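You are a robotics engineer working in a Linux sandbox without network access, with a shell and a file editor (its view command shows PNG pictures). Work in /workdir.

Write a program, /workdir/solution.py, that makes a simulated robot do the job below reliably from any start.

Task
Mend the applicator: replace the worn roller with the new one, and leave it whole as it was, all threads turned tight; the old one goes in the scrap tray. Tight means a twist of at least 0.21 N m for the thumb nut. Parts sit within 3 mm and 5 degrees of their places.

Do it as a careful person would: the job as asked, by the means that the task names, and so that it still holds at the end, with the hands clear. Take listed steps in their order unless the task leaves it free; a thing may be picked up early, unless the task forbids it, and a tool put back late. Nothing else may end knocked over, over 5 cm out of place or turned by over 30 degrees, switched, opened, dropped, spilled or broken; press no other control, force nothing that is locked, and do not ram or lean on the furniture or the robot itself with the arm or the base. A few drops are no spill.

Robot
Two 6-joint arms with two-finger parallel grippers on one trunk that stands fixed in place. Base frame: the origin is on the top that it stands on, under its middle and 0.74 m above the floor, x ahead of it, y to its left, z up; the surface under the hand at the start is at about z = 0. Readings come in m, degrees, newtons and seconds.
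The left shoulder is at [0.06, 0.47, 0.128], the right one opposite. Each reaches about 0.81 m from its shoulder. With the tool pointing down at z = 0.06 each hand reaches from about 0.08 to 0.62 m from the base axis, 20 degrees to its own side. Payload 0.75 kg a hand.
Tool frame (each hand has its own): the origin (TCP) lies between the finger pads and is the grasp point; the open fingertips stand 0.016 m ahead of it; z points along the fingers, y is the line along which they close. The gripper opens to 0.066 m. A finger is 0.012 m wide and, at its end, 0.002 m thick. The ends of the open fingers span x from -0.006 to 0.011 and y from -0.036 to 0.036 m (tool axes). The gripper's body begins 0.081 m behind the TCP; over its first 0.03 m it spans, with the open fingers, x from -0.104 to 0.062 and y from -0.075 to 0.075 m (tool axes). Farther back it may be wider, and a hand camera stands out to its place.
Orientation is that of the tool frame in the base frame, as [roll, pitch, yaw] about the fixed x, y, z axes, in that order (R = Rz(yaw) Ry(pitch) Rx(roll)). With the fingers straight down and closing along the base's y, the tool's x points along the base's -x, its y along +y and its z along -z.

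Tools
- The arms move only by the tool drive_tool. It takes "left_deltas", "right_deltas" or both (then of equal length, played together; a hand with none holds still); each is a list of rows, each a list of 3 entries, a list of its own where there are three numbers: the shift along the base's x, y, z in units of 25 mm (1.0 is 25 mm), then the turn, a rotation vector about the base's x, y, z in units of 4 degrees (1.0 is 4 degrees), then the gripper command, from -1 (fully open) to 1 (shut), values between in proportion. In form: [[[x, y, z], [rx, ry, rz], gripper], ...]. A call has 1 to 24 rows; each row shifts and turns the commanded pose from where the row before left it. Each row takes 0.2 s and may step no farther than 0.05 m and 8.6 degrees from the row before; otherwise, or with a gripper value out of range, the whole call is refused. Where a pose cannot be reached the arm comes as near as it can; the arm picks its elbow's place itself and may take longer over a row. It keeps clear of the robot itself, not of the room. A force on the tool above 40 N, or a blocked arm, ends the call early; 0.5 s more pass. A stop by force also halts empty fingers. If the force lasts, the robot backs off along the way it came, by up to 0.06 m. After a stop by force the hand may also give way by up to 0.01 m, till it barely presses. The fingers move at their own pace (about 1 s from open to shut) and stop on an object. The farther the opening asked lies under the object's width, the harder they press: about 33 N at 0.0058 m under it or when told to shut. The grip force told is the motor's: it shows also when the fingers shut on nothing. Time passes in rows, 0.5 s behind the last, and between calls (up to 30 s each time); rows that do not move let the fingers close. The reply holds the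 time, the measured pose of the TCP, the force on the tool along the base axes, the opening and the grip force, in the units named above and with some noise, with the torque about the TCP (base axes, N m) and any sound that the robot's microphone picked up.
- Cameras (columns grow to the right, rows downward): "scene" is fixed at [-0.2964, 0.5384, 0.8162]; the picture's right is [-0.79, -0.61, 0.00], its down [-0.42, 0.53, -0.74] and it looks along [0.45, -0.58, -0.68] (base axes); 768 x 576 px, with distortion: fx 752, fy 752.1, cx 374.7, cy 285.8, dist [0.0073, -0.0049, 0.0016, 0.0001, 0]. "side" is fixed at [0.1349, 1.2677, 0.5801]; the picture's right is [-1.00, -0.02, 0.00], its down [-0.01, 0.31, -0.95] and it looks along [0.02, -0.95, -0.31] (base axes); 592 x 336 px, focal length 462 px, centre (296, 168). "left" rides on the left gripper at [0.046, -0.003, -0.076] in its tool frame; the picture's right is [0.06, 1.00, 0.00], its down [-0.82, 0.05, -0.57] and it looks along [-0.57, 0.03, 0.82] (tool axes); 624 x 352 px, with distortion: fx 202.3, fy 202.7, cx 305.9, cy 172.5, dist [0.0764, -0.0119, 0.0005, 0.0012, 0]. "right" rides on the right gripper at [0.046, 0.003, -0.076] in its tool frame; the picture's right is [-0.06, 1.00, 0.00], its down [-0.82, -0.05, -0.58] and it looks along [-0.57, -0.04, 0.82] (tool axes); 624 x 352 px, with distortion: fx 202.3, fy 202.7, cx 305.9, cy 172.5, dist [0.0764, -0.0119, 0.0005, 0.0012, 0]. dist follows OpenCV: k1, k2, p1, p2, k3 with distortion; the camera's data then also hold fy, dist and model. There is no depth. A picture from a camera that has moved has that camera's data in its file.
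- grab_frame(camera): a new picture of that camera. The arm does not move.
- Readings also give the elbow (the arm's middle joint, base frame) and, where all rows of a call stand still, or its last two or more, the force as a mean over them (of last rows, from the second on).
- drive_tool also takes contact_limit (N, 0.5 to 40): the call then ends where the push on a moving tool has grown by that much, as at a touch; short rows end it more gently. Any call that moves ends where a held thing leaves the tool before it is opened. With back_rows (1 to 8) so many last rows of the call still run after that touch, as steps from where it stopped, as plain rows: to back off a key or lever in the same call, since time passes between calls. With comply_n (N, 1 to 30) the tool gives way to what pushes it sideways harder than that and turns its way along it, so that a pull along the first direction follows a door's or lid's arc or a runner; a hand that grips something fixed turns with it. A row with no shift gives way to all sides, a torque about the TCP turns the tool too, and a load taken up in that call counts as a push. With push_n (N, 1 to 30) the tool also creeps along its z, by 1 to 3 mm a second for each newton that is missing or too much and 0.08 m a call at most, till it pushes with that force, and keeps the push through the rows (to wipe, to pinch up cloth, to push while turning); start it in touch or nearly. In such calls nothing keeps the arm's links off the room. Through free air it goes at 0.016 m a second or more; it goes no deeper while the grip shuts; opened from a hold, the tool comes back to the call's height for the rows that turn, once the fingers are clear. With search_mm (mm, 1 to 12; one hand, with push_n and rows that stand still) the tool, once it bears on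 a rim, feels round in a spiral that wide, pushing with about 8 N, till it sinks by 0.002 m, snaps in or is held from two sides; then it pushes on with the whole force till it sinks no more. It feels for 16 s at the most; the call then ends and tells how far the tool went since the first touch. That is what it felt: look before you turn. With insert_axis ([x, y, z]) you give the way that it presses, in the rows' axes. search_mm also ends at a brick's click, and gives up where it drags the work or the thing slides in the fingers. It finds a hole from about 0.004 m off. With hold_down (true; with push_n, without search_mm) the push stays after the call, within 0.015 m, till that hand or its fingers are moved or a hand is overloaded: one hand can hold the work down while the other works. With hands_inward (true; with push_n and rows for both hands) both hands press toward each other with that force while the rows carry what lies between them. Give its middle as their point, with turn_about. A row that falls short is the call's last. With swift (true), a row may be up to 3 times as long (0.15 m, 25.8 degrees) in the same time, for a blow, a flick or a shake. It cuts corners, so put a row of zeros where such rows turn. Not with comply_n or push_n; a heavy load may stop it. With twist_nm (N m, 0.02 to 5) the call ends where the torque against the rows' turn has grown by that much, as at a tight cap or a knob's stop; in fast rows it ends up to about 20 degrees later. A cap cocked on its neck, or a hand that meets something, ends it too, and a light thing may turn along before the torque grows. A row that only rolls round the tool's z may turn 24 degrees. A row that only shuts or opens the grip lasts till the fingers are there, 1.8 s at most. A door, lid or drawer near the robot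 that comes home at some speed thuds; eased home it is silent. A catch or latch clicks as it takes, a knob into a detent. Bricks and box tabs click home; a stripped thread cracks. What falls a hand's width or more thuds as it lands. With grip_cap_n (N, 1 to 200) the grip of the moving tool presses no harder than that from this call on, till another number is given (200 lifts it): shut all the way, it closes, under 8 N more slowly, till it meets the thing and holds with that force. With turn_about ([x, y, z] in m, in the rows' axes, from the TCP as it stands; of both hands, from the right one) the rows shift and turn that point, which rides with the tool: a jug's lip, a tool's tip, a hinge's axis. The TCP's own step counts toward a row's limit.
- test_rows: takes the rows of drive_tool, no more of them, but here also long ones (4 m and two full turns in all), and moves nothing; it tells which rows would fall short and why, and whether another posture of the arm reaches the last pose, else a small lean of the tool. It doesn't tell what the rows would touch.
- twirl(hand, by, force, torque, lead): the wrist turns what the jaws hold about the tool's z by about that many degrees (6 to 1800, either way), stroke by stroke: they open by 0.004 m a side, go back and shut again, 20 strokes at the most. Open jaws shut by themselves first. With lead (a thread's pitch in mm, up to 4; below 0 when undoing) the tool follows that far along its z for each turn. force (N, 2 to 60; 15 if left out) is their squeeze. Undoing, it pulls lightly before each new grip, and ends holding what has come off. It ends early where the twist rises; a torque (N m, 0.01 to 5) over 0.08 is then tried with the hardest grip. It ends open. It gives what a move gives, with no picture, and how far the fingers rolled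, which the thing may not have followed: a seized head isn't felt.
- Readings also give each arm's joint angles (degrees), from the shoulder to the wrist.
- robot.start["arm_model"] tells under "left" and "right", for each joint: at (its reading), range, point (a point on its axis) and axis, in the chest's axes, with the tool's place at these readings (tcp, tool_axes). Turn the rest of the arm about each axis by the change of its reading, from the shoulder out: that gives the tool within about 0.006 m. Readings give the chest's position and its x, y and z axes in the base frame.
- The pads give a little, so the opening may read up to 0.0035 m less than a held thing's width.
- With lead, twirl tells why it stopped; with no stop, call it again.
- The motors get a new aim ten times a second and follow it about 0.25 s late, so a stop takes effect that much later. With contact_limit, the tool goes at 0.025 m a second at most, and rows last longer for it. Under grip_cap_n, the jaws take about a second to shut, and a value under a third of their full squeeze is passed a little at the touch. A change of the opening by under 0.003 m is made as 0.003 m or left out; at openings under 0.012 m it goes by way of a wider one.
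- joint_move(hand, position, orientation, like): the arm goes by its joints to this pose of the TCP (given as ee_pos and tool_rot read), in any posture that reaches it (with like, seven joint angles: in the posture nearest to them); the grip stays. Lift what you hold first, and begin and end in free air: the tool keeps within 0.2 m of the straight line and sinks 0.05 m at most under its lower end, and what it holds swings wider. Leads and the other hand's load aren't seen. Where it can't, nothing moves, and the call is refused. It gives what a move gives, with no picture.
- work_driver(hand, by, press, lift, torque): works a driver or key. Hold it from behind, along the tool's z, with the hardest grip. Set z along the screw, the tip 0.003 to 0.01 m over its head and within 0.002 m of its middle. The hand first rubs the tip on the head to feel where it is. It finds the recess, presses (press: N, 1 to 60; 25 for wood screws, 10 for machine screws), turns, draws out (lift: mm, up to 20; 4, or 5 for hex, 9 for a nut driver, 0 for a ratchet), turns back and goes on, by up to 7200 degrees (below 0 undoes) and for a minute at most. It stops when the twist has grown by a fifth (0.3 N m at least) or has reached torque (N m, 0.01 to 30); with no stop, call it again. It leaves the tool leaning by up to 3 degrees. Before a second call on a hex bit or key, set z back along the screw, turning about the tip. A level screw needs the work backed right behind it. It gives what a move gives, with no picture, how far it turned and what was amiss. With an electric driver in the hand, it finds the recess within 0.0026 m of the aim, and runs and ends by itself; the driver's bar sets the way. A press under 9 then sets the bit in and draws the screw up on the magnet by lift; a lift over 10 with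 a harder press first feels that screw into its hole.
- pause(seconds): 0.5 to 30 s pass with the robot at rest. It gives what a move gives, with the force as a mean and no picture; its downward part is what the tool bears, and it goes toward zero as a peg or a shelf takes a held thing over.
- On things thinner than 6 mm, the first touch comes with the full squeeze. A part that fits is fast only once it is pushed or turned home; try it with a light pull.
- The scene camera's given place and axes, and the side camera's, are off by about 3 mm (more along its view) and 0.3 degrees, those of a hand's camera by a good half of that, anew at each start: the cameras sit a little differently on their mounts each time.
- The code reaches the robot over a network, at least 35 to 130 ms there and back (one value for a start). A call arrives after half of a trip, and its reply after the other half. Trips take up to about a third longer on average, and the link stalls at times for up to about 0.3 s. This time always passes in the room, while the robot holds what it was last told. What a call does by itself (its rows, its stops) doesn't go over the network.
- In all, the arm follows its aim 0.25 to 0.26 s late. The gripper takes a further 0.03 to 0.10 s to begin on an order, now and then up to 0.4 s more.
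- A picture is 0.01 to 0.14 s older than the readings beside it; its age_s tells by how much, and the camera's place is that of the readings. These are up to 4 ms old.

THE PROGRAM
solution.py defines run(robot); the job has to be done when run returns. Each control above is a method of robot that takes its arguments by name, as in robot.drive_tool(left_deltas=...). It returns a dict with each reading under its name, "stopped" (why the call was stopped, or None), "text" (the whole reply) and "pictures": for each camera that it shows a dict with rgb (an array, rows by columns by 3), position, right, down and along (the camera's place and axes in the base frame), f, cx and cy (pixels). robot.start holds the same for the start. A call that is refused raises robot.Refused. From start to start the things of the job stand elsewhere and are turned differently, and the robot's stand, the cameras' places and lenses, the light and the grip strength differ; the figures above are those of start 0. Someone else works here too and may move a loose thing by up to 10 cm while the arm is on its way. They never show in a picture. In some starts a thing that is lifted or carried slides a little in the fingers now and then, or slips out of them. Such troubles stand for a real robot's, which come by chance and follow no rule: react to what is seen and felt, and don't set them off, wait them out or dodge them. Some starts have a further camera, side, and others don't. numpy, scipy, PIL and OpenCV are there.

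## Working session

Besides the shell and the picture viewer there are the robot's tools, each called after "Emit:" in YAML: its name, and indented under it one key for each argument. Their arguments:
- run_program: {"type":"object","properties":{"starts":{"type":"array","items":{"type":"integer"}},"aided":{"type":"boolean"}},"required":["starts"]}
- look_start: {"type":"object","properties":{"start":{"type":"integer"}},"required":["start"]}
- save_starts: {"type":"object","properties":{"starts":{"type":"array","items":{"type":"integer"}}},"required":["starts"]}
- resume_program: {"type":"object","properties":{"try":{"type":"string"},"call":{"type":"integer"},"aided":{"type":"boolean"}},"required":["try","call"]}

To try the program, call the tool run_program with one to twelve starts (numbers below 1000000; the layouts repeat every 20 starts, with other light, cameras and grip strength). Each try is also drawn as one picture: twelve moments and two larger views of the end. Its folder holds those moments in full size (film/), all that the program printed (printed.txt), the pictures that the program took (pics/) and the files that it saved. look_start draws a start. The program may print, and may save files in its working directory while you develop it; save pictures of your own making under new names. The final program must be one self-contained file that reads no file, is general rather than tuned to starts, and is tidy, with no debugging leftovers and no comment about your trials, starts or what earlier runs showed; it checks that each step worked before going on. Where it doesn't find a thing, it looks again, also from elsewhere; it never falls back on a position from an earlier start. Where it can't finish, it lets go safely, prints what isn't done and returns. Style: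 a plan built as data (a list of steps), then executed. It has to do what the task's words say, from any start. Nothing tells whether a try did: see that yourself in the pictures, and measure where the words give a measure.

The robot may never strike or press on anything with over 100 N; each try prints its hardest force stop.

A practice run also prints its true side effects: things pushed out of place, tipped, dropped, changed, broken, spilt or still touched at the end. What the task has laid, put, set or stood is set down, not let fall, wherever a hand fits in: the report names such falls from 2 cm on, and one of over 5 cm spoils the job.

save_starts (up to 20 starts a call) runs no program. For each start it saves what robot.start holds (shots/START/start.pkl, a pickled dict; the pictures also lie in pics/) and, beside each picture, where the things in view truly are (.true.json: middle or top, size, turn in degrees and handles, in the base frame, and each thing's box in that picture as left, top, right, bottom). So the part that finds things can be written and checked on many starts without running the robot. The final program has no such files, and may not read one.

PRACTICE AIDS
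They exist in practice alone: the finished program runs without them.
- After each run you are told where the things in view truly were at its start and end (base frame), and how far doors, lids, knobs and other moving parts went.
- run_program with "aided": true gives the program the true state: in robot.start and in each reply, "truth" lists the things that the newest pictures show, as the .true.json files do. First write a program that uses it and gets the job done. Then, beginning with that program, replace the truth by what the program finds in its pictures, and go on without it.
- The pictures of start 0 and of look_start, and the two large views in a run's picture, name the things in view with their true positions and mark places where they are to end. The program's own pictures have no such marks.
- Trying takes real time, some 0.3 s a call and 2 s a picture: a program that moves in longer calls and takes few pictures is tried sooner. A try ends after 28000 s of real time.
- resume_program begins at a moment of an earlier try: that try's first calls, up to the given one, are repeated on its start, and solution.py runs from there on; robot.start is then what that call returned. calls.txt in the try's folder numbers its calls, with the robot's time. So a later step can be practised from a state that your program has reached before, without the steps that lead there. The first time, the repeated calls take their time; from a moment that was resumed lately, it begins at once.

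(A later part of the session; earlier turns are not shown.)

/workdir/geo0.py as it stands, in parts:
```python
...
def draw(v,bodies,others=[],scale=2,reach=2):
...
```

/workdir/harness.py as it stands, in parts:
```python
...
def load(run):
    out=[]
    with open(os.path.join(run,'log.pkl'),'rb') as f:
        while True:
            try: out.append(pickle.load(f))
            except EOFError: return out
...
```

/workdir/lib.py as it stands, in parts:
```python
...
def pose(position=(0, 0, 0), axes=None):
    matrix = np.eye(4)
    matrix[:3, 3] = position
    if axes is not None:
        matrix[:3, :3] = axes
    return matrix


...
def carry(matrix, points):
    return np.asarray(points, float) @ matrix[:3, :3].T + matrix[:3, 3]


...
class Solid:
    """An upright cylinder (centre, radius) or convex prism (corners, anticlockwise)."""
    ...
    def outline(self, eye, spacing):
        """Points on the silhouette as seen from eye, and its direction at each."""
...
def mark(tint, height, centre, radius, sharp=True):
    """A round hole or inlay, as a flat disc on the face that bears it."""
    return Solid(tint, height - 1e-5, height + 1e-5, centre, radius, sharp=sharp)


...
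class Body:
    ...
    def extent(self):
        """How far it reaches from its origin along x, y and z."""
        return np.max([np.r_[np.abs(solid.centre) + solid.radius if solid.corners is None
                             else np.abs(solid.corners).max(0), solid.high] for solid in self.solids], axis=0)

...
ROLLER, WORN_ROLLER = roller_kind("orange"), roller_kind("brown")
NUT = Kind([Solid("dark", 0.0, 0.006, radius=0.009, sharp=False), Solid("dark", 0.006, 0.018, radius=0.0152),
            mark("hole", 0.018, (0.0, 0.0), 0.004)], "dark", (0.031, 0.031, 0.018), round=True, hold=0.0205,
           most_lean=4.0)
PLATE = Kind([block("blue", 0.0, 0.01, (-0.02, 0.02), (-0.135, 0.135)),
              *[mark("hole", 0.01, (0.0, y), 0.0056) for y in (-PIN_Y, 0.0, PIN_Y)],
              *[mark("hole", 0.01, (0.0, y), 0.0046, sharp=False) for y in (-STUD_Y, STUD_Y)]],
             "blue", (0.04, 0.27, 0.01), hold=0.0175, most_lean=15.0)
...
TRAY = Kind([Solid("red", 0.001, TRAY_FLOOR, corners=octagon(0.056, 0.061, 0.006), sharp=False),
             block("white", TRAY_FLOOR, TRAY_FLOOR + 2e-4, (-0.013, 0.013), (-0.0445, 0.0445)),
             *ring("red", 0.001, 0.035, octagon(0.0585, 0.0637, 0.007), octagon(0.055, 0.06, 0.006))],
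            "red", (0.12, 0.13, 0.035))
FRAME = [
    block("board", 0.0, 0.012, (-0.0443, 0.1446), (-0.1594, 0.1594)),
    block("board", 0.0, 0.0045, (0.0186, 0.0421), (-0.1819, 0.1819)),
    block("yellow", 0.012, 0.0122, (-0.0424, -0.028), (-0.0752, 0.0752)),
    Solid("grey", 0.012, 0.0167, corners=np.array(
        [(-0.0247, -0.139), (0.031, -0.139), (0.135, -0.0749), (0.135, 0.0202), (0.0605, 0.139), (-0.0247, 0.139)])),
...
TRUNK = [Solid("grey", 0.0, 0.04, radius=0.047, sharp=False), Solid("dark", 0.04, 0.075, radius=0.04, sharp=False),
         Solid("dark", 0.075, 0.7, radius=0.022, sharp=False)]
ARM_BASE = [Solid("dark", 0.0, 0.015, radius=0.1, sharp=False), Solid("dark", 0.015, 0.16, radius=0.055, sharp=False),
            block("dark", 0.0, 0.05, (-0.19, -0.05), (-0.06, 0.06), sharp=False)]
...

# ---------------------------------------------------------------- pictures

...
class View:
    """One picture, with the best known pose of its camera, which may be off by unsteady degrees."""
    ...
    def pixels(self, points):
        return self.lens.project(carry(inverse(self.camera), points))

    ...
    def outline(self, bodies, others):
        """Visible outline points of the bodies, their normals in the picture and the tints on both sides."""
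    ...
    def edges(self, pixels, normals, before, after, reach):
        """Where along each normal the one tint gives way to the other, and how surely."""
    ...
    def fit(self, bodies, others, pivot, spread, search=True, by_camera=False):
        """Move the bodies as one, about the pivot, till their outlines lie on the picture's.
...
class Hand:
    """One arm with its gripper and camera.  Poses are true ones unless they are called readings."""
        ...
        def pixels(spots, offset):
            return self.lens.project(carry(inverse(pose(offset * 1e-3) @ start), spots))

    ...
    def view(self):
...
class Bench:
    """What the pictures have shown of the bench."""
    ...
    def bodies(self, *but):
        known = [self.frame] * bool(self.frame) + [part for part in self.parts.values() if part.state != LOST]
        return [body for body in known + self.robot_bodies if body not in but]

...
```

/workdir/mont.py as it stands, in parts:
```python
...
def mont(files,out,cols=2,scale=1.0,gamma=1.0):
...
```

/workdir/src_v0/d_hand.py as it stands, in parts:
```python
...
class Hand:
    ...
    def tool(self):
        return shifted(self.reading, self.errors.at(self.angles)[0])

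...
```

```bash
cd /workdir && cut -c1-210 runs/010_start1/printed.txt | awk '/=== 5/{f=1} f' | head -32; echo; cut -c1-210 runs/010_start2/printed.txt | awk '/=== 5/{f=1} f' | head -24
```

```text
[122 0] === 5 lift the side plate off and lay it aside (cpu 12)
[123 204.6]  travel miss [-1.4  3.1 -3.   0.7 -0.1  0.3] r tool [ 177.5 -159.5  132. ] yaw 90 lean 0.7 q6 -21 lag [-1.5  3.1 -3. ] w 0.0624 F [ 0.1 -0.5  1.9] T 0.0
[124 0]   sight r True 569 0.96 jump [-1.   1.6  0.5 -0.  -0.4  0.2]
[124 0]   confirm side plate True 288 0.99 ag 0.98 at [ 176.1 -156.3   77.8] d [ 0.   0.2 -0.2  0.1  0.   0. ] | bel-true [ 0.   0.2 -0.2] tilt 0.1/0 yaw 0.08/-90.0
[128 208.8]   creep True 3 miss [ 0.7 -0.6  0.3  0.2 -0.1  0.1] r tool [ 175.4 -155.7   95. ] yaw 90 lean 0.2 q6 -21 lag [-0.4  0.7 -2.4] w 0.0624 F [-0.2  1.2  2. ] T 0.01
[129 0]   sight r True 658 0.91 jump [-0.1  0.4 -0.1  0.1 -0.  -0.2]
[129 0]   confirm side plate True 359 0.97 ag 0.97 at [ 176.1 -156.4   77.9] d [-0.  -0.1  0.1  0.   0.   0. ] | bel-true [ 0.   0.  -0.1] tilt 0.1/0 yaw 0.12/-90.0
[134 213.9]   align 5 miss [-0.1  0.9 -1.4  1.  -0.5  0.1]
[135 215.6]   take side plate foot [-1.  -0.  19.3] axis [0.9 0. ] r tool [ 176.7 -157.1   97.2] yaw 90 lean 1.0 q6 -22 lag [0.6 5.2 3.6] w 0.0399 F [-1.5 -4.1  0.2] T 0.06
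[138] !! stopped in row 1 (right hand): the held thing left the tool; the commanded pose is now the measured one []
Trouble in the step to lift the side plate off and lay it aside: the right hand was stopped in row 1 (right hand): the held thing left the tool; the commanded pose is now the measured one
[138 218.6]  recover
[145 226.1]   creep True 4 miss [ 0.3  0.1 -0.3  0.6 -0.2 -0.2] r tool [ 175.9 -156.5  154.1] yaw 90 lean 1.7 q6 -22 lag [0.2 0.9 7.7] w 0.0659 F [-0.8 -0.1 -3.3] T 0.02
[146 229.5]  travel miss [ 0.1 -1.7  2.5  1.1 -0.6 -0.1] r tool [ 249.8 -360.3  247.5] yaw 0 lean 1.2 q6 31 lag [ 0.  -1.7  2.5] w 0.0659 F [ 0.7  1.4 -2.2] T -0.02
[147 0]   hunt side plate True [ 203.8 -111.8   16.7] | bel-true [ 28.7  44.6 -61.3] tilt 0.0/0 yaw -0.04/-90.0
Trouble in the step to lift the side plate off and lay it aside: no hand can get at the side plate
[147 0]  recover
Trouble in the step to lift the side plate off and lay it aside: no hand can get at the side plate
[147 0]  recover
Trouble in the step to lift the side plate off and lay it aside: no hand can get at the side plate
[147 0]  recover
Trouble in the step to lift the side plate off and lay it aside: no hand can get at the side plate
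[147 0]  recover
Trouble in the step to lift the side plate off and lay it aside: no hand can get at the side plate
[147 0] GAVE UP
[147 0]  recover
[147 0]  recover

[129 0] === 5 lift the side plate off and lay it aside (cpu 12)
[130 215.0]  travel miss [-0.9  0.8 -0.2  0.3  0.   0.2] r tool [ 184.1 -155.5  129.2] yaw 90 lean 0.3 q6 -22 lag [-0.9  0.8 -0.2] w 0.0619 F [0.4 0.  2.3] T 0.02
[131 0]   sight r True 568 0.96 jump [-1.   0.5 -0.2 -0.1  0.1  0. ]
[131 0]   confirm side plate True 291 1.00 ag 0.97 at [ 183.2 -154.6   77.9] d [ 0.1  0.1 -0.1  0.  -0.   0. ] | bel-true [ 0.1  0.1 -0.1] tilt 0.0/0 yaw 0.34/-90.0
[135 219.1]   creep True 3 miss [-0.2 -0.2  0.8 -0.1  0.1 -0.1] r tool [ 183.4 -154.4   94.7] yaw 90 lean 0.1 q6 -22 lag [-0.3  1.1 -0.2] w 0.0619 F [-0.5  2.   1.4] T 0.0
[136 0]   sight r True 659 0.93 jump [ 0.   0.1 -0.3 -0.   0.1  0. ]
[136 0]   confirm side plate True 347 0.98 ag 0.97 at [ 183.2 -154.7   78.1] d [ 0.  -0.1  0.2  0.1 -0.   0. ] | bel-true [ 0.1 -0.1  0.1] tilt 0.1/0 yaw 0.35/-90.0
[137 221.2]   take side plate foot [ 0.8 -0.  14.9] axis [0.1 0. ] r tool [ 182.9 -153.9   92.9] yaw 91 lean 0.3 q6 -22 lag [0.2 0.7 1.2] w 0.0398 F [0.  1.1 4.9] T -0.02
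[142 225.2]   creep True 5 miss [ 0.6  0.6 -0.   0.8 -0.4  0. ] r tool [ 182.4 -154.2  119. ] yaw 91 lean 1.1 q6 -22 lag [ 2.8  3.9 13.4] w 0.0398 F [ 0.7  0.3 -6.1] T -0.04
[143 0]   sight r True 150 0.91 jump [ 0.3 -0.3  0.5 -0.1 -0.1  0. ]
[143 0]   load True 261 0.91 ag 0.97 foot [ 0.4 -0.2 15.6] axis [-3.   0.1] d [-0.4 -0.1  0.8  0.1  3.1  0. ] | bel-true [ 0.6 -0.2 -0.2] tilt 3.9/4 yaw 0.54/-90.0
[144 0]   sight r True 205 0.90 jump [ 0.   0.1  0.6  0.1 -0.   0. ]
[144 0]   load True 259 0.90 ag 0.97 foot [ 0.4 -0.2 15.7] axis [-2.9  0.1] d [-0.  -0.   0.1  0.1 -0.  -0. ] | bel-true [-0.3 -0.  -0.6] tilt 3.8/4 yaw 0.58/-90.0
[145 0]   sight r True 194 0.88 jump [ 0.1  0.1  0.4  0.1 -0.   0. ]
[145 0]   load True 267 0.93 ag 0.97 foot [ 0.4 -0.2 15.7] axis [-2.9  0.2] d [ 0.  -0.  -0.   0.1  0.   0. ] | bel-true [-0.3  0.1 -0.2] tilt 3.8/4 yaw 0.59/-90.0
[146 0]   sight r True 207 0.90 jump [ 0.1  0.1  0.4  0.1 -0.  -0. ]
[146 0]   load True 261 0.91 ag 0.96 foot [ 0.3 -0.2 15.7] axis [-3.   0.2] d [-0.  0.  0.  0.  0.  0.] | bel-true [-0.2  0.3 -0.8] tilt 3.7/4 yaw 0.58/-90.0
Trouble in the step to lift the side plate off and lay it aside: there is no free place for the side plate
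[146 0]  recover
[151 235.7]   creep True 4 miss [-0.  -0.  -0.9 -0.2  0.1  0. ] r tool [ 183.6 -153.7  154.4] yaw 91 lean 0.5 q6 -22 lag [ 1.9  2.3 13.3] w 0.0398 F [ 0.   0.9 -5.8] T 0.0
[152 0]   sight r True 125 0.94 jump [-0.7 -0.2 -0.6 -0.1  0.2 -0. ]
[152 0]   load True 308 0.98 ag 0.97 foot [ 0.5 -0.1 15.5] axis [-3.   0.2] d [ 0.2  0.  -0.2  0.   0.   0.1] | bel-true [-0.2 -0.7  1.3] tilt 3.5/4 yaw 0.45/-90.0
[153 0]   sight r True 128 0.94 jump [ 0.3  0.2 -0.1  0.1 -0.1  0. ]
[153 0]   load True 312 0.99 ag 0.97 foot [ 0.5 -0.1 15.5] axis [-3.   0.2] d [ 0. -0.  0.  0. -0. -0.] | bel-true [ 0.1 -0.4  0.2] tilt 3.4/4 yaw 0.45/-90.0
```

```bash
cd /workdir && cut -c1-210 runs/010_start0/printed.txt | awk '/=== 8/{f=1} f' | head -20; ls runs/010_start0/pics | head -80 | tr '\n' ' '
```

```text
[203 0] === 8 slide the new roller onto the free pin (cpu 24)
[204 299.9]  travel miss [ 3.4 -2.7  7.2 -0.5 -1.2  0. ] l tool [246.7 364.6 242.8] yaw -0 lean 1.3 q6 28 lag [ 3.4 -2.7  7.1] w 0.0641 F [ 0.8  0.5 -2.4] T 0.0
[205 305.1]  travel miss [ 2.3  3.5  6.   1.1 -0.4 -0.5] r tool [334.6 102.5  92.9] yaw -105 lean 18.8 q6 167 lag [2.2 3.5 6.1] w 0.0641 F [-4.2 -9.4 -1.9] T -0.02
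[206 0]   sight r True 144 0.92 jump [ 0.8 -1.9 -6.1 -0.3  0.1  0. ]
[206 0]   confirm new roller False 35 0.33 ag 0.79 at [337.1 106.6   0. ] d [0. 0. 0. 0. 0. 0.] | bel-true [2.2 0.3 0. ] tilt 0.0/0 yaw 179.0
[206 0]   hunt new roller False
Trouble in the step to slide the new roller onto the free pin: the new roller is not where it was
[206 0]  recover
[212 316.1]   creep True 4 miss [ 0.  -0.7 -2.  -0.   0.  -0.3] r tool [335.8 101.4 118.1] yaw -104 lean 18.4 q6 168 lag [0.9 0.5 7.8] w 0.0641 F [-2.  -3.9 -0.3] T -0.01
[213 320.9]  travel miss [-2.1 -2.9  1.4  0.2 -0.5 -0.1] r tool [ 252.  -359.   248.6] yaw 0 lean 0.5 q6 32 lag [-2.1 -3.1  1.4] w 0.0641 F [2.3 2.  1.2] T 0.03
[214 0]   hunt new roller True [337.2 106.5   0. ] | bel-true [2.3 0.2 0. ] tilt 0.0/0 yaw 179.0
[215 328.1]  travel miss [ 1.   1.7  8.   1.2 -0.5 -0.5] r tool [335.9 104.2  91. ] yaw -105 lean 18.7 q6 168 lag [0.9 1.6 8.1] w 0.0641 F [ -5.4 -10.1  -1.3] T -0.01
[216 0]   sight r True 147 0.89 jump [ 0.1 -0.5 -0.1 -0.  -0.  -0. ]
[216 0]   confirm new roller False 34 0.33 ag 0.77 at [337.2 106.5   0. ] d [0. 0. 0. 0. 0. 0.] | bel-true [2.3 0.2 0. ] tilt 0.0/0 yaw 179.0
[216 0]   hunt new roller False
Trouble in the step to slide the new roller onto the free pin: the new roller is not where it was
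[216 0]  recover
[223 339.8]   creep True 5 miss [-0.2  1.5  0.6 -0.2  0.2 -0.2] r tool [336.2 102.  118.6] yaw -104 lean 18.7 q6 168 lag [-0.2  4.7 15.6] w 0.0641 F [-0.4 -2.6  0.6] T 0.02
[224 344.6]  travel miss [ 1.1  1.4  6.8  0.2 -0.5 -0.6] r tool [ 248.8 -363.3  243.2] yaw 1 lean 0.5 q6 31 lag [1.1 1.4 6.8] w 0.0641 F [2.  1.1 1.4] T -0.01
[225 0]   hunt new roller True [336.9 106.7   0. ] | bel-true [2.  0.4 0. ] tilt 0.0/0 yaw 179.0
000_left.json 000_left.png 000_right.json 000_right.png 000_scene.json 000_scene.png 000_side.json 000_side.png 003_scene.json 003_scene.png 006_right.json 006_right.png 008_right.json 008_right.png 012_right.json 012_right.png 070_right.json 070_right.png 080_right.json 080_right.png 083_right.json 083_right.png 085_right.json 085_right.png 089_right.json 089_right.png 140_right.json 140_right.png 148_right.json 148_right.png 151_right.json 151_right.png 156_right.json 156_right.png 164_right.json 164_right.png 167_right.json 167_right.png 176_right.json 176_right.png 179_right.json 179_right.png 181_right.json 181_right.png 187_right.json 187_right.png 202_right.json 202_right.png 211_right.json 211_right.png 215_left.json 215_left.png 221_left.json 221_left.png 228_left.json 228_left.png 236_left.json 236_left.png 239_right.json 239_right.png 248_scene.json 248_scene.png 250_right.json 250_right.png 260_scene.json 260_scene.png 262_right.json 262_right.png 271_scene.json 271_scene.png 273_right.json 273_right.png 282_scene.json 282_scene.png 284_right.json 284_right.png 292_scene.json 292_scene.png 294_right.json 294_right.png 
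```

```bash
cd /workdir && cat harness.py mont.py geo0.py | head -90; python3 mont.py view/a.png 2 1.5 runs/010_start0/pics/250_right.png runs/010_start0/pics/239_right.png
```

```text
"""dev only: logs all calls, replays an earlier log up to a call."""
import pickle, zlib, numpy as np, time, traceback, os
np.set_printoptions(suppress=True,linewidth=200,precision=4)
def load(run):
    out=[]
    with open(os.path.join(run,'log.pkl'),'rb') as f:
        while True:
            try: out.append(pickle.load(f))
            except EOFError: return out
class Proxy:
    def __init__(s,robot,replay=None,upto=0):
        s.robot=robot; s.Refused=robot.Refused if robot else RuntimeError; s.f=open('log.pkl','wb') if robot else None
        s.old=load(replay)[:upto+1] if replay else []
        s.start=s.old[0][2] if s.old else robot.start
        s.n=0; s.save(('start',{},s.start)); s.last=s.start; s.truth=s.start.get('truth')
    def save(s,e):
        if s.f: pickle.dump(e,s.f); s.f.flush()
    def __getattr__(s,name):
        def call(**kw):
            s.n+=1
            if s.n<len(s.old):
                n,k,r=s.old[s.n]
                assert n==name,(s.n,n,name)
                kw=k
            else:
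                if s.robot is None: raise SystemExit('end of log')
                try: r=getattr(s.robot,name)(**kw)
                except s.Refused as e: r=str(e)
            s.save((name,kw,r))
            if isinstance(r,str): raise s.Refused(r)
            s.last=r
            if r.get('truth'): s.truth=r['truth']
            return r
        return call
    def replaying(s): return s.n+1<len(s.old)
    def tell(s,*names):
        t=s.truth['things'] if isinstance(s.truth,dict) else s.truth
        print('   truth',[(x['name'],x['centre'],x['yaw'],x['tilt']) for x in t if 'centre' in x and any(n in x['name'] for n in names)])
def extra(r):
    import re
    return ' | '.join(l for l in r['text'].split('\n') if not re.match(r'(left_|right_(ee|tool|force|wrist|width|grip|joint|elbow)|chest|clock)',l))
import sys,cv2,numpy as np,glob,os
def mont(files,out,cols=2,scale=1.0,gamma=1.0):
    ims=[]
    for f in files:
        im=cv2.imread(f) if isinstance(f,str) else f
        if gamma!=1: im=(255*(im/255.)**gamma).astype(np.uint8)
        im=cv2.resize(im,None,fx=scale,fy=scale,interpolation=cv2.INTER_CUBIC if scale>1 else cv2.INTER_AREA)
        if isinstance(f,str): cv2.putText(im,os.path.basename(f),(5,15),0,0.5,(0,255,255),1)
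        ims.append(im)
    h=max(i.shape[0] for i in ims); w=max(i.shape[1] for i in ims)
    rows=(len(ims)+cols-1)//cols
    M=np.zeros((rows*h,cols*w,3),np.uint8)
    for k,i in enumerate(ims): M[k//cols*h:k//cols*h+i.shape[0],k%cols*w:k%cols*w+i.shape[1]]=i
    cv2.imwrite(out,M)
if __name__=='__main__':
    mont(sys.argv[4:],sys.argv[1],int(sys.argv[2]),float(sys.argv[3]))
from lib import *
import pickle
P0=dict(bx0=-0.047,bx1=0.139,by=0.158,bz=0.010,fz=0.016,fx0=-0.0255,fx1=0.1325,fy0=-0.14,fy1=0.14,fa=0.028,fb=-0.08,fc=0.02,fd=0.06,
  lx0=-0.046,lx1=-0.031,ly0=-0.075,ly1=0.075,hx=0.088,hy=-0.03,hr=0.038,hz=0.066,flr=0.045,flz=0.02,cr=0.012,cz=0.074,tx=0.021,tw=0.012,ty=0.182,tz=0.003,
  pw=0.02,pl=0.135,hole=0.0052,nr=0.015,nh=0.0045,rr=0.021)
def model(p):
    class P: pass
    P.__dict__; g=type('g',(),p)
    fixed=[block('board',0,g.bz,(g.bx0,g.bx1),(-g.by,g.by)),
      Solid('grey',g.bz,g.fz,corners=np.array([(g.fx0,g.fy0),(g.fa,g.fy0),(g.fx1,g.fb),(g.fx1,g.fc),(g.fd,g.fy1),(g.fx0,g.fy1)])),
      block('yellow',g.bz,g.bz+2e-4,(g.lx0,g.lx1),(g.ly0,g.ly1)),
      Solid('blue',g.fz,g.flz,(g.hx,g.hy),g.flr),Solid('blue',g.flz,g.hz,(g.hx,g.hy),g.hr),Solid('dark',g.hz,g.cz,(g.hx,g.hy),g.cr),
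      block('board',0,g.tz,(g.tx-g.tw,g.tx+g.tw),(-g.ty,g.ty)),
      Solid('orange',0.019,0.075,(0,0.06),g.rr),Solid('brass',0.019,0.075,(0,0),0.0105,sharp=False),Solid('brown',0.019,0.075,(0,-0.06),0.021,sharp=False),
      Solid('steel',g.fz,0.078,(0,0.115),0.008,sharp=False),Solid('steel',g.fz,0.078,(0,-0.115),0.008,sharp=False),
      block('blue',0.078,0.088,(-g.pw,g.pw),(-g.pl,g.pl))]
    fixed+=[mark('hole',0.088,(0,y),g.hole) for y in (-0.06,0,0.06)]
    for y in (-0.115,0.115): fixed+=[Solid('dark',0.088,0.106,(0,y),g.nr),mark('hole',0.106,(0,y),g.nh)]
    return fixed
def hidden_open():
    m=np.zeros((352,624),np.uint8)
    cv2.fillPoly(m,[np.array([(0,170),(100,165),(244,124),(251,148),(185,352),(0,352)]),np.array([(624,150),(540,148),(374,116),(368,142),(455,352),(624,352)])],1)
    return m
def draw(v,bodies,others=[],scale=2,reach=2):
    im=np.clip(v.rgb*170,0,255).astype(np.uint8)[...,::-1]
    im=cv2.resize(im,None,fx=scale,fy=scale,interpolation=cv2.INTER_CUBIC)
    pts,n,a,b=v.outline(bodies,others)
    if len(pts):
        px=v.pixels(pts); f,s=v.edges(px,n,a,b,reach)
        for p,q,w in zip(px,f,s):
            c=(0,255,0) if w>0.08 and np.linalg.norm(p-q)<1 else (0,0,255)
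            cv2.circle(im,tuple(np.rint(((p+0.5)*scale-0.5)*16).astype(int)),12,c,-1,cv2.LINE_AA,4)
    return im
```

View /workdir/view/a.png

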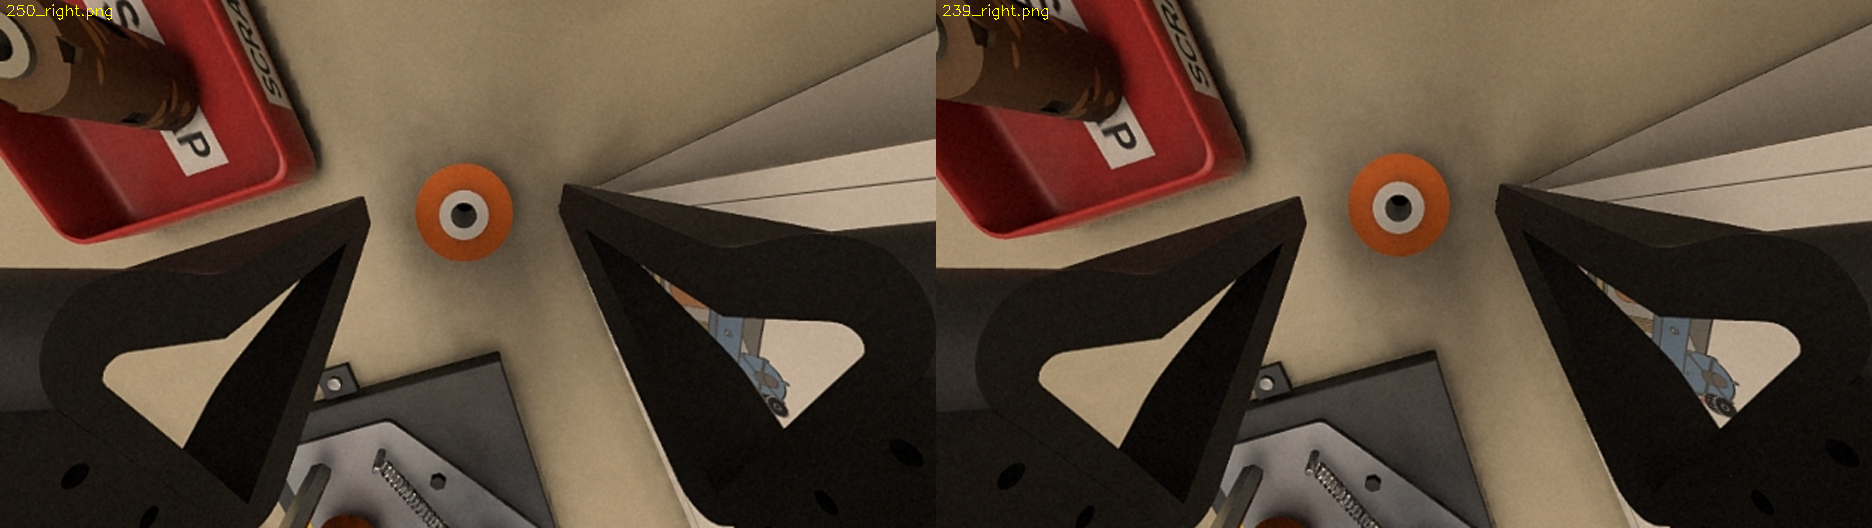

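```bash
cd /workdir && cp lib.py lib_v1.py && cp -r src src_v1 && cat > rp.py <<'EOF'
"""replay a logged run offline through the current lib, collecting (call, view, part, pose) at each confirm / see_load"""
import sys, pickle, numpy as np, lib, harness, dev, copy
from lib import *
def replay(run, upto=10**9, ck=None):
    L=dev.log(run); got=[]
    class Rob:
        Refused=RuntimeError
        start=L[0][2]; n=0
        def __getattr__(s,name):
            def call(**kw):
                s.n+=1
                if s.n>upto or s.n not in L: raise KeyboardInterrupt
                assert L[s.n][0]==name,(s.n,name,L[s.n][0])
                return L[s.n][2]
            return call
    r=Rob()
    c0=Bench.confirm; s0=Hand.see_load; v0=Hand.view
    pics={}
    def rec(kind,view,part,others):
        got.append(dict(n=r.n,kind=kind,name=part.name,state=part.state,pose=part.pose.copy(),camera=view.camera.copy(),unsteady=view.unsteady,clear=view.clear>0,
            pic=list(L[r.n][2]['pictures'].values())[0],truth=L[r.n][2].get('truth'),others=[(getattr(b,'name',None) or ('frame' if b.solids is FRAME else 'trunk' if b.solids is TRUNK else 'base'),b.pose.copy()) for b in others]))
    def c(s,view,part):
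        rec('confirm',view,part,s.bodies(part)); x=c0(s,view,part); got[-1].update(ok=x,after=part.pose.copy()); return x
    def sl(s,view,others):
        rec('load',view,s.load,others); got[-1]['tool']=s.tool.copy(); x=s0(s,view,others); got[-1].update(ok=x,after=s.load.pose.copy()); return x
    Bench.confirm=c; Hand.see_load=sl
    try: lib.run(r)
    except KeyboardInterrupt: pass
    Bench.confirm=c0; Hand.see_load=s0
    return got
if __name__=='__main__':
    for run in sys.argv[1:]:
        g=replay('runs/'+run); pickle.dump(g,open(f'view/{run}.pkl','wb')); print(run,len(g))
EOF
(python3 rp.py 010_start0 010_start1 > /tmp/a.txt 2>&1 &) ; python3 rp.py 010_start2 010_start3 | tail -3; sleep 5; tail -3 /tmp/a.txt
```

```text
Not done: lift the side plate off and lay it aside; make sure which roller is the worn one; put the worn roller in the scrap tray; slide the new roller onto the free pin; put the side plate back; start the first thumb nut on its stud; tighten the first thumb nut; start the second thumb nut on its stud; tighten the second thumb nut; take the hands clear and check the result.
010_start2 36
Trouble in the step to lift the side plate off and lay it aside: there is no free place for the side plate
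Trouble in the step to lift the side plate off and lay it aside: no hand can get at the side plate
Not done: lift the side plate off and lay it aside; make sure which roller is the worn one; put the worn roller in the scrap tray; slide the new roller onto the free pin; put the side plate back; start the first thumb nut on its stud; tighten the first thumb nut; start the second thumb nut on its stud; tighten the second thumb nut; take the hands clear and check the result.
010_start1 8Traceback (most recent call last):
  File "/workdir/rp.py", line 33, in <module>
    g=replay('runs/'+run); pickle.dump(g,open(f'view/{run}.pkl','wb')); print(run,len(g))
  File "/workdir/rp.py", line 27, in replay
    try: lib.run(r)
         ~~~~~~~^^^
  File "/workdir/lib.py", line 1597, in run
    if not job.attempt(step):
           ~~~~~~~~~~~^^^^^^
  File "/workdir/lib.py", line 1545, in attempt
    step.action(self, *[self.bench.parts[name] for name in step.parts])
    ~~~~~~~~~~~^^^^^^^^^^^^^^^^^^^^^^^^^^^^^^^^^^^^^^^^^^^^^^^^^^^^^^^^
  File "/workdir/lib.py", line 1374, in scrap
    self.verify(view, tray)
    ~~~~~~~~~~~^^^^^^^^^^^^
  File "/workdir/lib.py", line 1194, in verify
    if not self.bench.confirm(view, part):
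           ~~~~~~~~~~~~~~~~~~^^^^^^^^^^^^
  File "/workdir/rp.py", line 23, in c
    rec('confirm',view,part,s.bodies(part)); x=c0(s,view,part); got[-1].update(ok=x,after=part.pose.copy()); return x
    ~~~^^^^^^^^^^^^^^^^^^^^^^^^^^^^^^^^^^^^
  File "/workdir/rp.py", line 21, in rec
    pic=list(L[r.n][2]['pictures'].values())[0],truth=L[r.n][2].get('truth'),others=[(getattr(b,'name',None) or ('frame' if b.solids is FRAME else 'trunk' if b.solids is TRUNK else 'base'),b.pose.copy()) for b in others]))
        ~~~~~~~~~~~~~~~~~~~~~~~~~~~~~~~~~~~~^^^
IndexError: list index out of range
```

```bash
cd /workdir && python3 - <<'EOF'
s=open('rp.py').read()
s=s.replace("pic=list(L[r.n][2]['pictures'].values())[0],truth=L[r.n][2].get('truth')","pic=list(L[m][2]['pictures'].values())[0],truth=L[m][2].get('truth')").replace("        got.append(dict(n=r.n","        m=max(k for k in range(r.n+1) if L[k][2].get('pictures'))\n        got.append(dict(n=r.n")
open('rp.py','w').write(s)
EOF
python3 rp.py 010_start3 | tail -1
cat > t7.py <<'EOF'
from lib import *
import pickle, geo0, mont, sys
SOL={'frame':FRAME,'trunk':TRUNK,'base':ARM_BASE,'first nut':NUT.solids,'second nut':NUT.solids,'side plate':PLATE.solids,'worn roller':WORN_ROLLER.solids,'sound roller':ROLLER.solids,'new roller':ROLLER.solids,'scrap tray':TRAY.solids}
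def case(c):
    v=View(c['pic'],c['camera'],~c['clear'],c['unsteady']); others=[Body(SOL[n],p) for n,p in c['others']]
    return v,others
def crop(v,b,others,scale=5,size=60):
    im=geo0.draw(v,[b],others,scale=scale); p=v.pixels(carry(b.pose,(0,0,b.extent()[2]*0.7)))*scale
    im=cv2.copyMakeBorder(im,600,600,600,600,0); x,y=(p+600).astype(int); s=size*scale
    return im[y-s:y+s,x-s:x+s]
if __name__=='__main__':
    G=pickle.load(open('view/010_start0.pkl','rb'))+pickle.load(open('view/010_start3.pkl','rb'))
    ims=[]
    for c in G:
        if 'roller' in c['name'] and c['n'] in (206,213,219,231,166,196):
            v,o=case(c); b=Body(SOL[c['name']],c['after'])
            f=v.fit([b],o,pose(carry(b.pose,(0,0,.028))),(.003,.003,.003,.5,.5,0)); print(c['n'],c['name'],c['kind'],f.edges,f.share)
            ims.append(crop(v,b,o,4,75))
    mont.mont(ims[:6],'view/a.png',3)
EOF
python3 t7.py
```

```text
010_start3 70
196 worn roller load 95 0.6089743589743589
206 new roller confirm 72 0.6923076923076923
166 worn roller confirm 133 0.689119170984456
196 worn roller confirm 142 0.6761904761904762
213 new roller confirm 122 0.7870967741935484
219 new roller confirm 142 0.6761904761904762
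231 new roller load 103 0.6560509554140127
```

View /workdir/view/a.png

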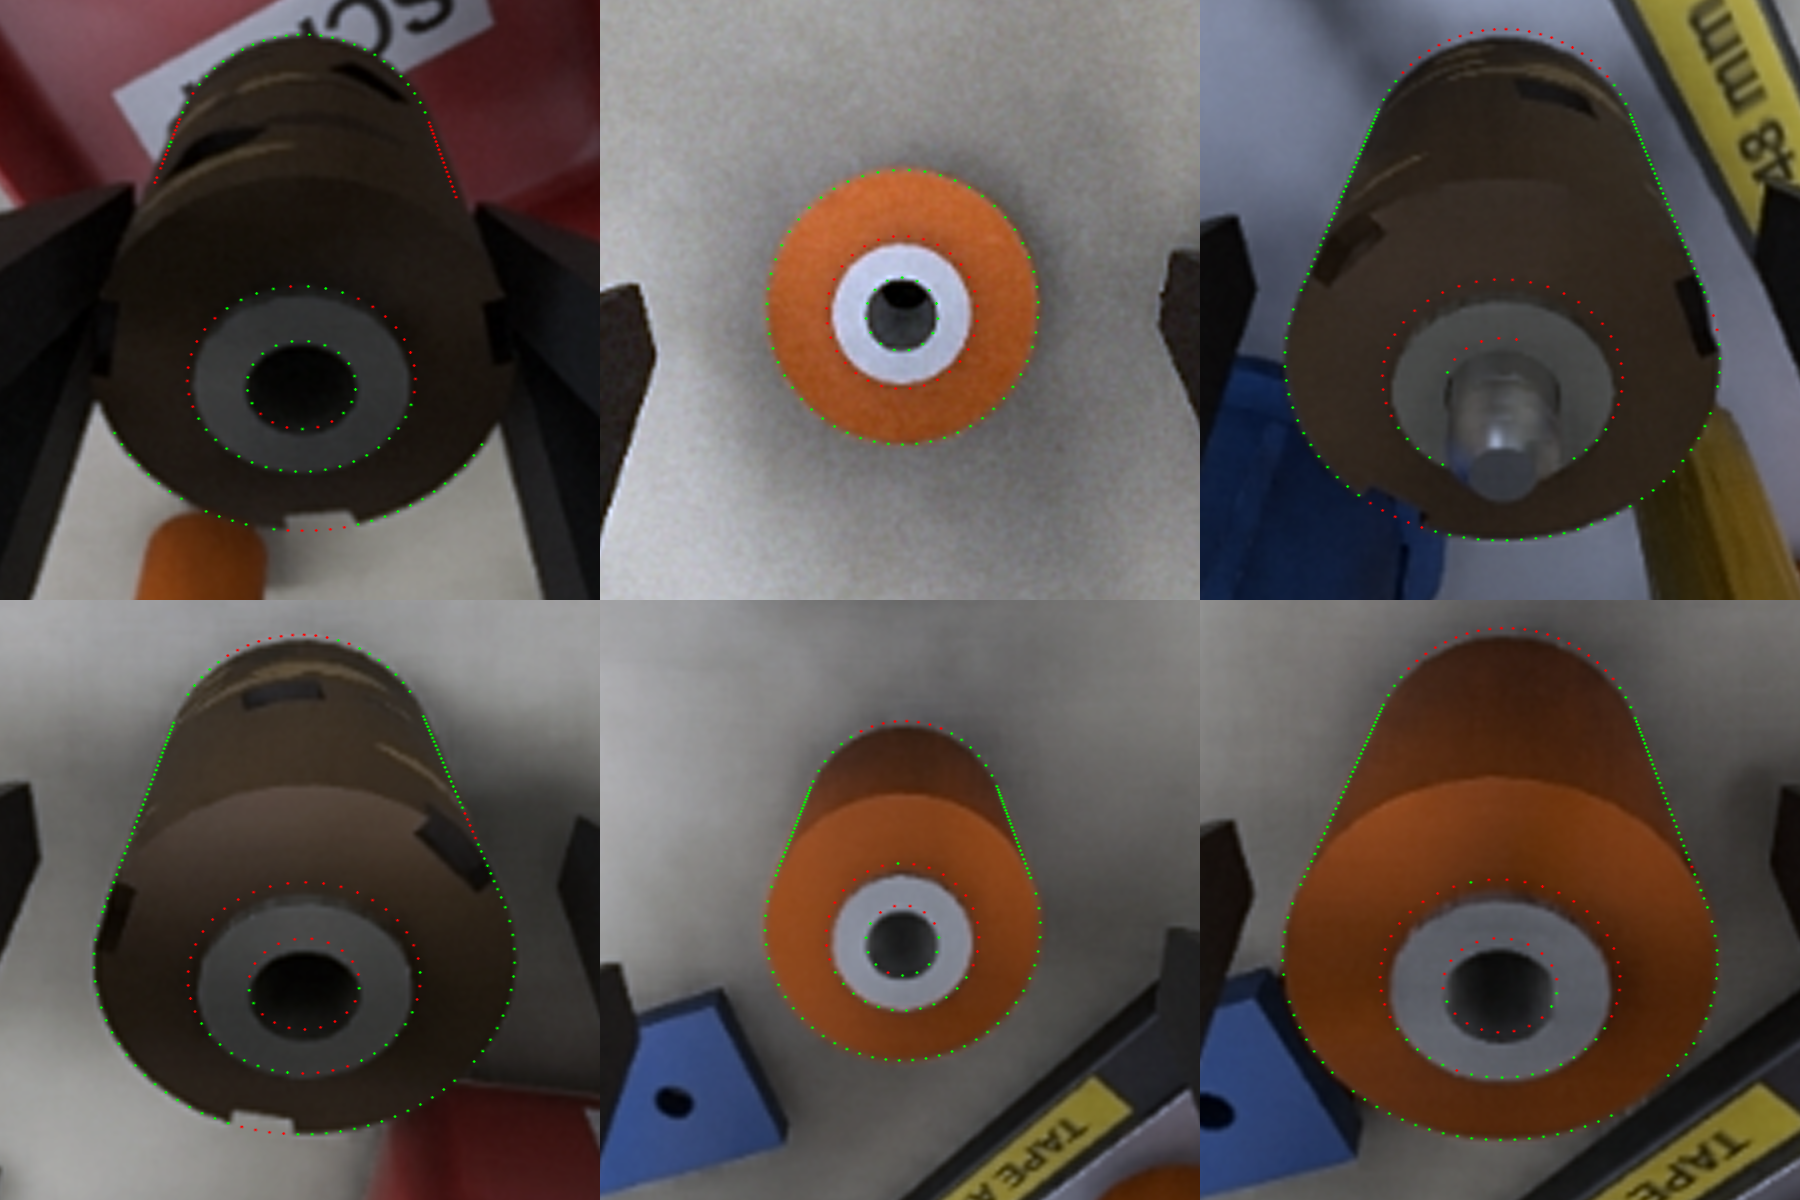

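```bash
cd /workdir && cat > t8.py <<'EOF'
from t7 import *
G=pickle.load(open('view/010_start0.pkl','rb'))+pickle.load(open('view/010_start3.pkl','rb'))
G=[c for c in G if 'roller' in c['name']]
def model(tint,p):
    lo,hi,r,hub,hole,top=p
    return [Solid(tint,lo,hi,radius=r),Solid('white',0,top,radius=hub),mark('hole',top,(0,0),hole),mark('hole',0,(0,0),hole)]
p=np.array([0.0012,0.0548,0.0206,0.0106,0.0054,0.056])
V=[case(c) for c in G]
poses=[c['after'].copy() for c in G]
def score(p,keep=False,sel=None):
    tot=[]
    for i,(c,(v,o)) in enumerate(zip(G,V)):
        if sel and sel not in c['name']: continue
        b=Body(model('brown' if 'worn' in c['name'] else 'orange',p),poses[i])
        f=v.fit([b],o,pose(carry(b.pose,(0,0,.028))),(.002,.002,.002,1.5,1.5,0),search=keep)
        pts,n,a,bb=v.outline([b],o); px=v.pixels(pts); fo,s=v.edges(px,n,a,bb,2); m=np.abs(((fo-px)*n).sum(1))
        tot.append((np.exp(-0.5*(m/0.4)**2)*(s>0.08)).mean())
        if keep: poses[i]=b.pose; print(c['n'],c['name'],c['kind'],f.edges,round(f.share,2),round(tot[-1],2),(gap(b.pose,c['after'])/MM_DEGREES).round(1))
    return np.mean(tot)
score(p,True)
best=score(p)
for d in (0.0004,0.0002,0.0001):
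    for k in range(5):
        for sg in (1,-1):
            while True:
                q=p.copy(); q[k]+=sg*d*(1 if k<2 else 0.5); s=score(q)
                if s<=best: break
                p,best=q,s
    print(p*1e3,best)
score(p,True)
EOF
time python3 t8.py
```

```text
150 worn roller confirm 100 0.98 0.9 [ 0.1  0.1  1.3  0.3 -0.1 -0. ]
152 worn roller confirm 117 0.97 0.88 [ 0.1  0.2  1.3  0.3 -0.1  0. ]
158 worn roller confirm 157 0.9 0.73 [ 0.4  0.3  1.2  0.5 -0.5  0. ]
172 worn roller load 131 0.96 0.71 [ 0.1  0.5  1.3  1.  -0.1 -0. ]
180 worn roller confirm 153 0.94 0.77 [ 0.1 -0.   1.  -0.3 -0.   0. ]
183 worn roller confirm 131 0.9 0.76 [ 0.3 -0.3  0.8 -0.2 -0.4 -0. ]
189 worn roller confirm 148 0.77 0.58 [ 0.2 -0.3  1.2 -0.4 -0.3  0. ]
196 worn roller load 124 0.9 0.68 [-0.6  0.3  1.7 -0.   0.  -0. ]
203 worn roller confirm 106 0.88 0.81 [ 0.3 -0.1  0.6  0.2 -0.  -0. ]
206 new roller confirm 96 1.0 0.87 [-0.8 -1.3 -4.4  0.6 -0.4 -0. ]
216 new roller confirm 137 1.0 0.88 [-1.  -1.5 -4.7  0.6 -0.3  0. ]
227 new roller confirm 97 1.0 0.85 [-0.6 -2.1 -4.9  0.7 -0.5 -0. ]
237 new roller confirm 100 1.0 0.87 [-0.7 -1.8 -4.3  0.7 -0.4  0. ]
247 new roller confirm 104 1.0 0.84 [-0.8 -2.1 -5.   0.7 -0.4  0. ]
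256 new roller confirm 100 1.0 0.84 [-0.5 -2.4 -4.8  0.8 -0.3  0. ]
158 worn roller confirm 94 0.98 0.9 [ 0.1  0.1  1.4  0.3 -0.3 -0. ]
160 worn roller confirm 121 0.98 0.9 [ 0.2  0.2  1.2  0.3 -0.3  0. ]
166 worn roller confirm 159 0.9 0.73 [ 0.3  0.3  1.2  0.5 -0.4  0. ]
178 worn roller load 135 0.95 0.7 [-0.5 -0.3  1.8  0.2 -0.1 -0. ]
186 worn roller confirm 147 0.91 0.74 [ 0.3  0.4  0.9  0.3 -0.2  0. ]
190 worn roller confirm 127 0.94 0.82 [-0.1 -0.1  1.4 -0.1 -0.1  0. ]
196 worn roller confirm 167 0.85 0.63 [ 0.5  0.   1.2  0.1 -0.6 -0. ]
202 worn roller load 131 0.95 0.68 [-0.3  0.   0.9  0.2  1.2 -0. ]
210 worn roller confirm 136 0.98 0.84 [ 0.3 -0.1  1.   0.  -0.1 -0. ]
213 new roller confirm 140 1.0 0.89 [ 0.3 -0.3  0.8 -0.  -0.2  0. ]
219 new roller confirm 186 0.97 0.7 [ 0.1  0.   1.1  0.2 -0.   0. ]
226 new roller load 126 0.98 0.75 [-0.4 -0.5  2.1  0.4 -0.1 -0. ]
231 new roller load 138 1.0 0.73 [-0.5 -0.5  2.1  0.5 -0.1  0. ]
233 new roller load 137 0.99 0.74 [-0.5 -0.6  2.1  0.4 -0.1  0. ]
247 new roller confirm 130 1.0 0.89 [ 0.3  0.2  1.3  0.3 -0.4 -0. ]
[ 4.8 54.4 20.8 10.6  5.4 56. ] 0.8695791228455708
[ 3.2 54.4 20.8 10.5  5.4 56. ] 0.8859809443517183
[ 3.4 54.2 20.8 10.5  5.4 56. ] 0.8976565390041248
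150 worn roller confirm 97 0.98 0.92 [ 0.1  0.2  0.8 -0.  -0.1  0. ]
152 worn roller confirm 117 0.96 0.9 [ 0.2  0.3  0.7 -0.   0.  -0. ]
158 worn roller confirm 156 0.95 0.85 [ 0.1  0.3  1.2 -0.1  0.1 -0. ]
172 worn roller load 131 0.97 0.9 [ 0.1  0.7  1.7  1.4 -0.3  0. ]
180 worn roller confirm 151 0.95 0.89 [ 0.1  0.2  0.8 -0.5  0.1  0. ]
183 worn roller confirm 130 0.92 0.83 [ 0.5 -0.3  0.6  0.2 -0.4 -0. ]
189 worn roller confirm 156 0.82 0.74 [ 0.3 -0.2  1.2  0.3 -0.3 -0. ]
196 worn roller load 128 0.96 0.91 [-0.8  0.5  2.4 -0.  -0.1 -0. ]
203 worn roller confirm 108 0.77 0.71 [ 0.7 -0.2  0.2  0.2 -0.2  0. ]
206 new roller confirm 98 1.0 0.94 [-0.8 -1.5 -5.3  0.6 -0.5  0. ]
216 new roller confirm 136 1.0 0.95 [-0.7 -1.7 -5.6  0.7 -0.8  0. ]
227 new roller confirm 97 1.0 0.94 [-0.5 -2.4 -5.7  0.5 -0.6  0. ]
237 new roller confirm 100 1.0 0.95 [-0.7 -2.  -5.2  0.5 -0.5  0. ]
247 new roller confirm 104 1.0 0.94 [-0.7 -2.4 -6.   0.5 -0.5  0. ]
256 new roller confirm 104 1.0 0.95 [-0.5 -2.6 -5.8  0.7 -0.4  0. ]
158 worn roller confirm 94 0.98 0.94 [ 0.2  0.3  1.   0.1 -0.3  0. ]
160 worn roller confirm 116 0.97 0.93 [ 0.2  0.3  0.8 -0.  -0.   0. ]
166 worn roller confirm 160 0.95 0.87 [ 0.1  0.3  1.2 -0.1  0.1 -0. ]
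178 worn roller load 136 0.96 0.9 [-0.7 -0.4  2.5  0.4 -0.2  0. ]
186 worn roller confirm 146 0.92 0.82 [ 0.3  0.2  0.9 -0.1  0.   0. ]
190 worn roller confirm 123 0.93 0.87 [-0.3 -0.1  1.4 -0.3  0.3  0. ]
196 worn roller confirm 180 0.93 0.85 [ 0.2  0.   1.2 -0.2  0.3  0. ]
202 worn roller load 127 0.95 0.9 [-0.6  0.2  1.4  0.3  1.3  0. ]
210 worn roller confirm 140 0.98 0.9 [ 0.5 -0.1  0.7  0.1  0.  -0. ]
213 new roller confirm 139 1.0 0.96 [ 0.4 -0.4  0.6  0.  -0.1 -0. ]
219 new roller confirm 189 0.99 0.91 [ 0.3 -0.3  1.1  0.1  0.  -0. ]
226 new roller load 126 1.0 0.93 [-0.5 -0.5  2.6  0.6 -0.2  0. ]
231 new roller load 135 1.0 0.93 [-0.5 -0.6  2.7  0.7 -0.3  0. ]
233 new roller load 134 1.0 0.93 [-0.5 -0.7  2.7  0.6 -0.3  0. ]
247 new roller confirm 122 1.0 0.96 [ 0.3  0.3  0.9 -0.1 -0.1  0. ]
real	1m12.735s
user	1m17.576s
sys	0m1.435s
```

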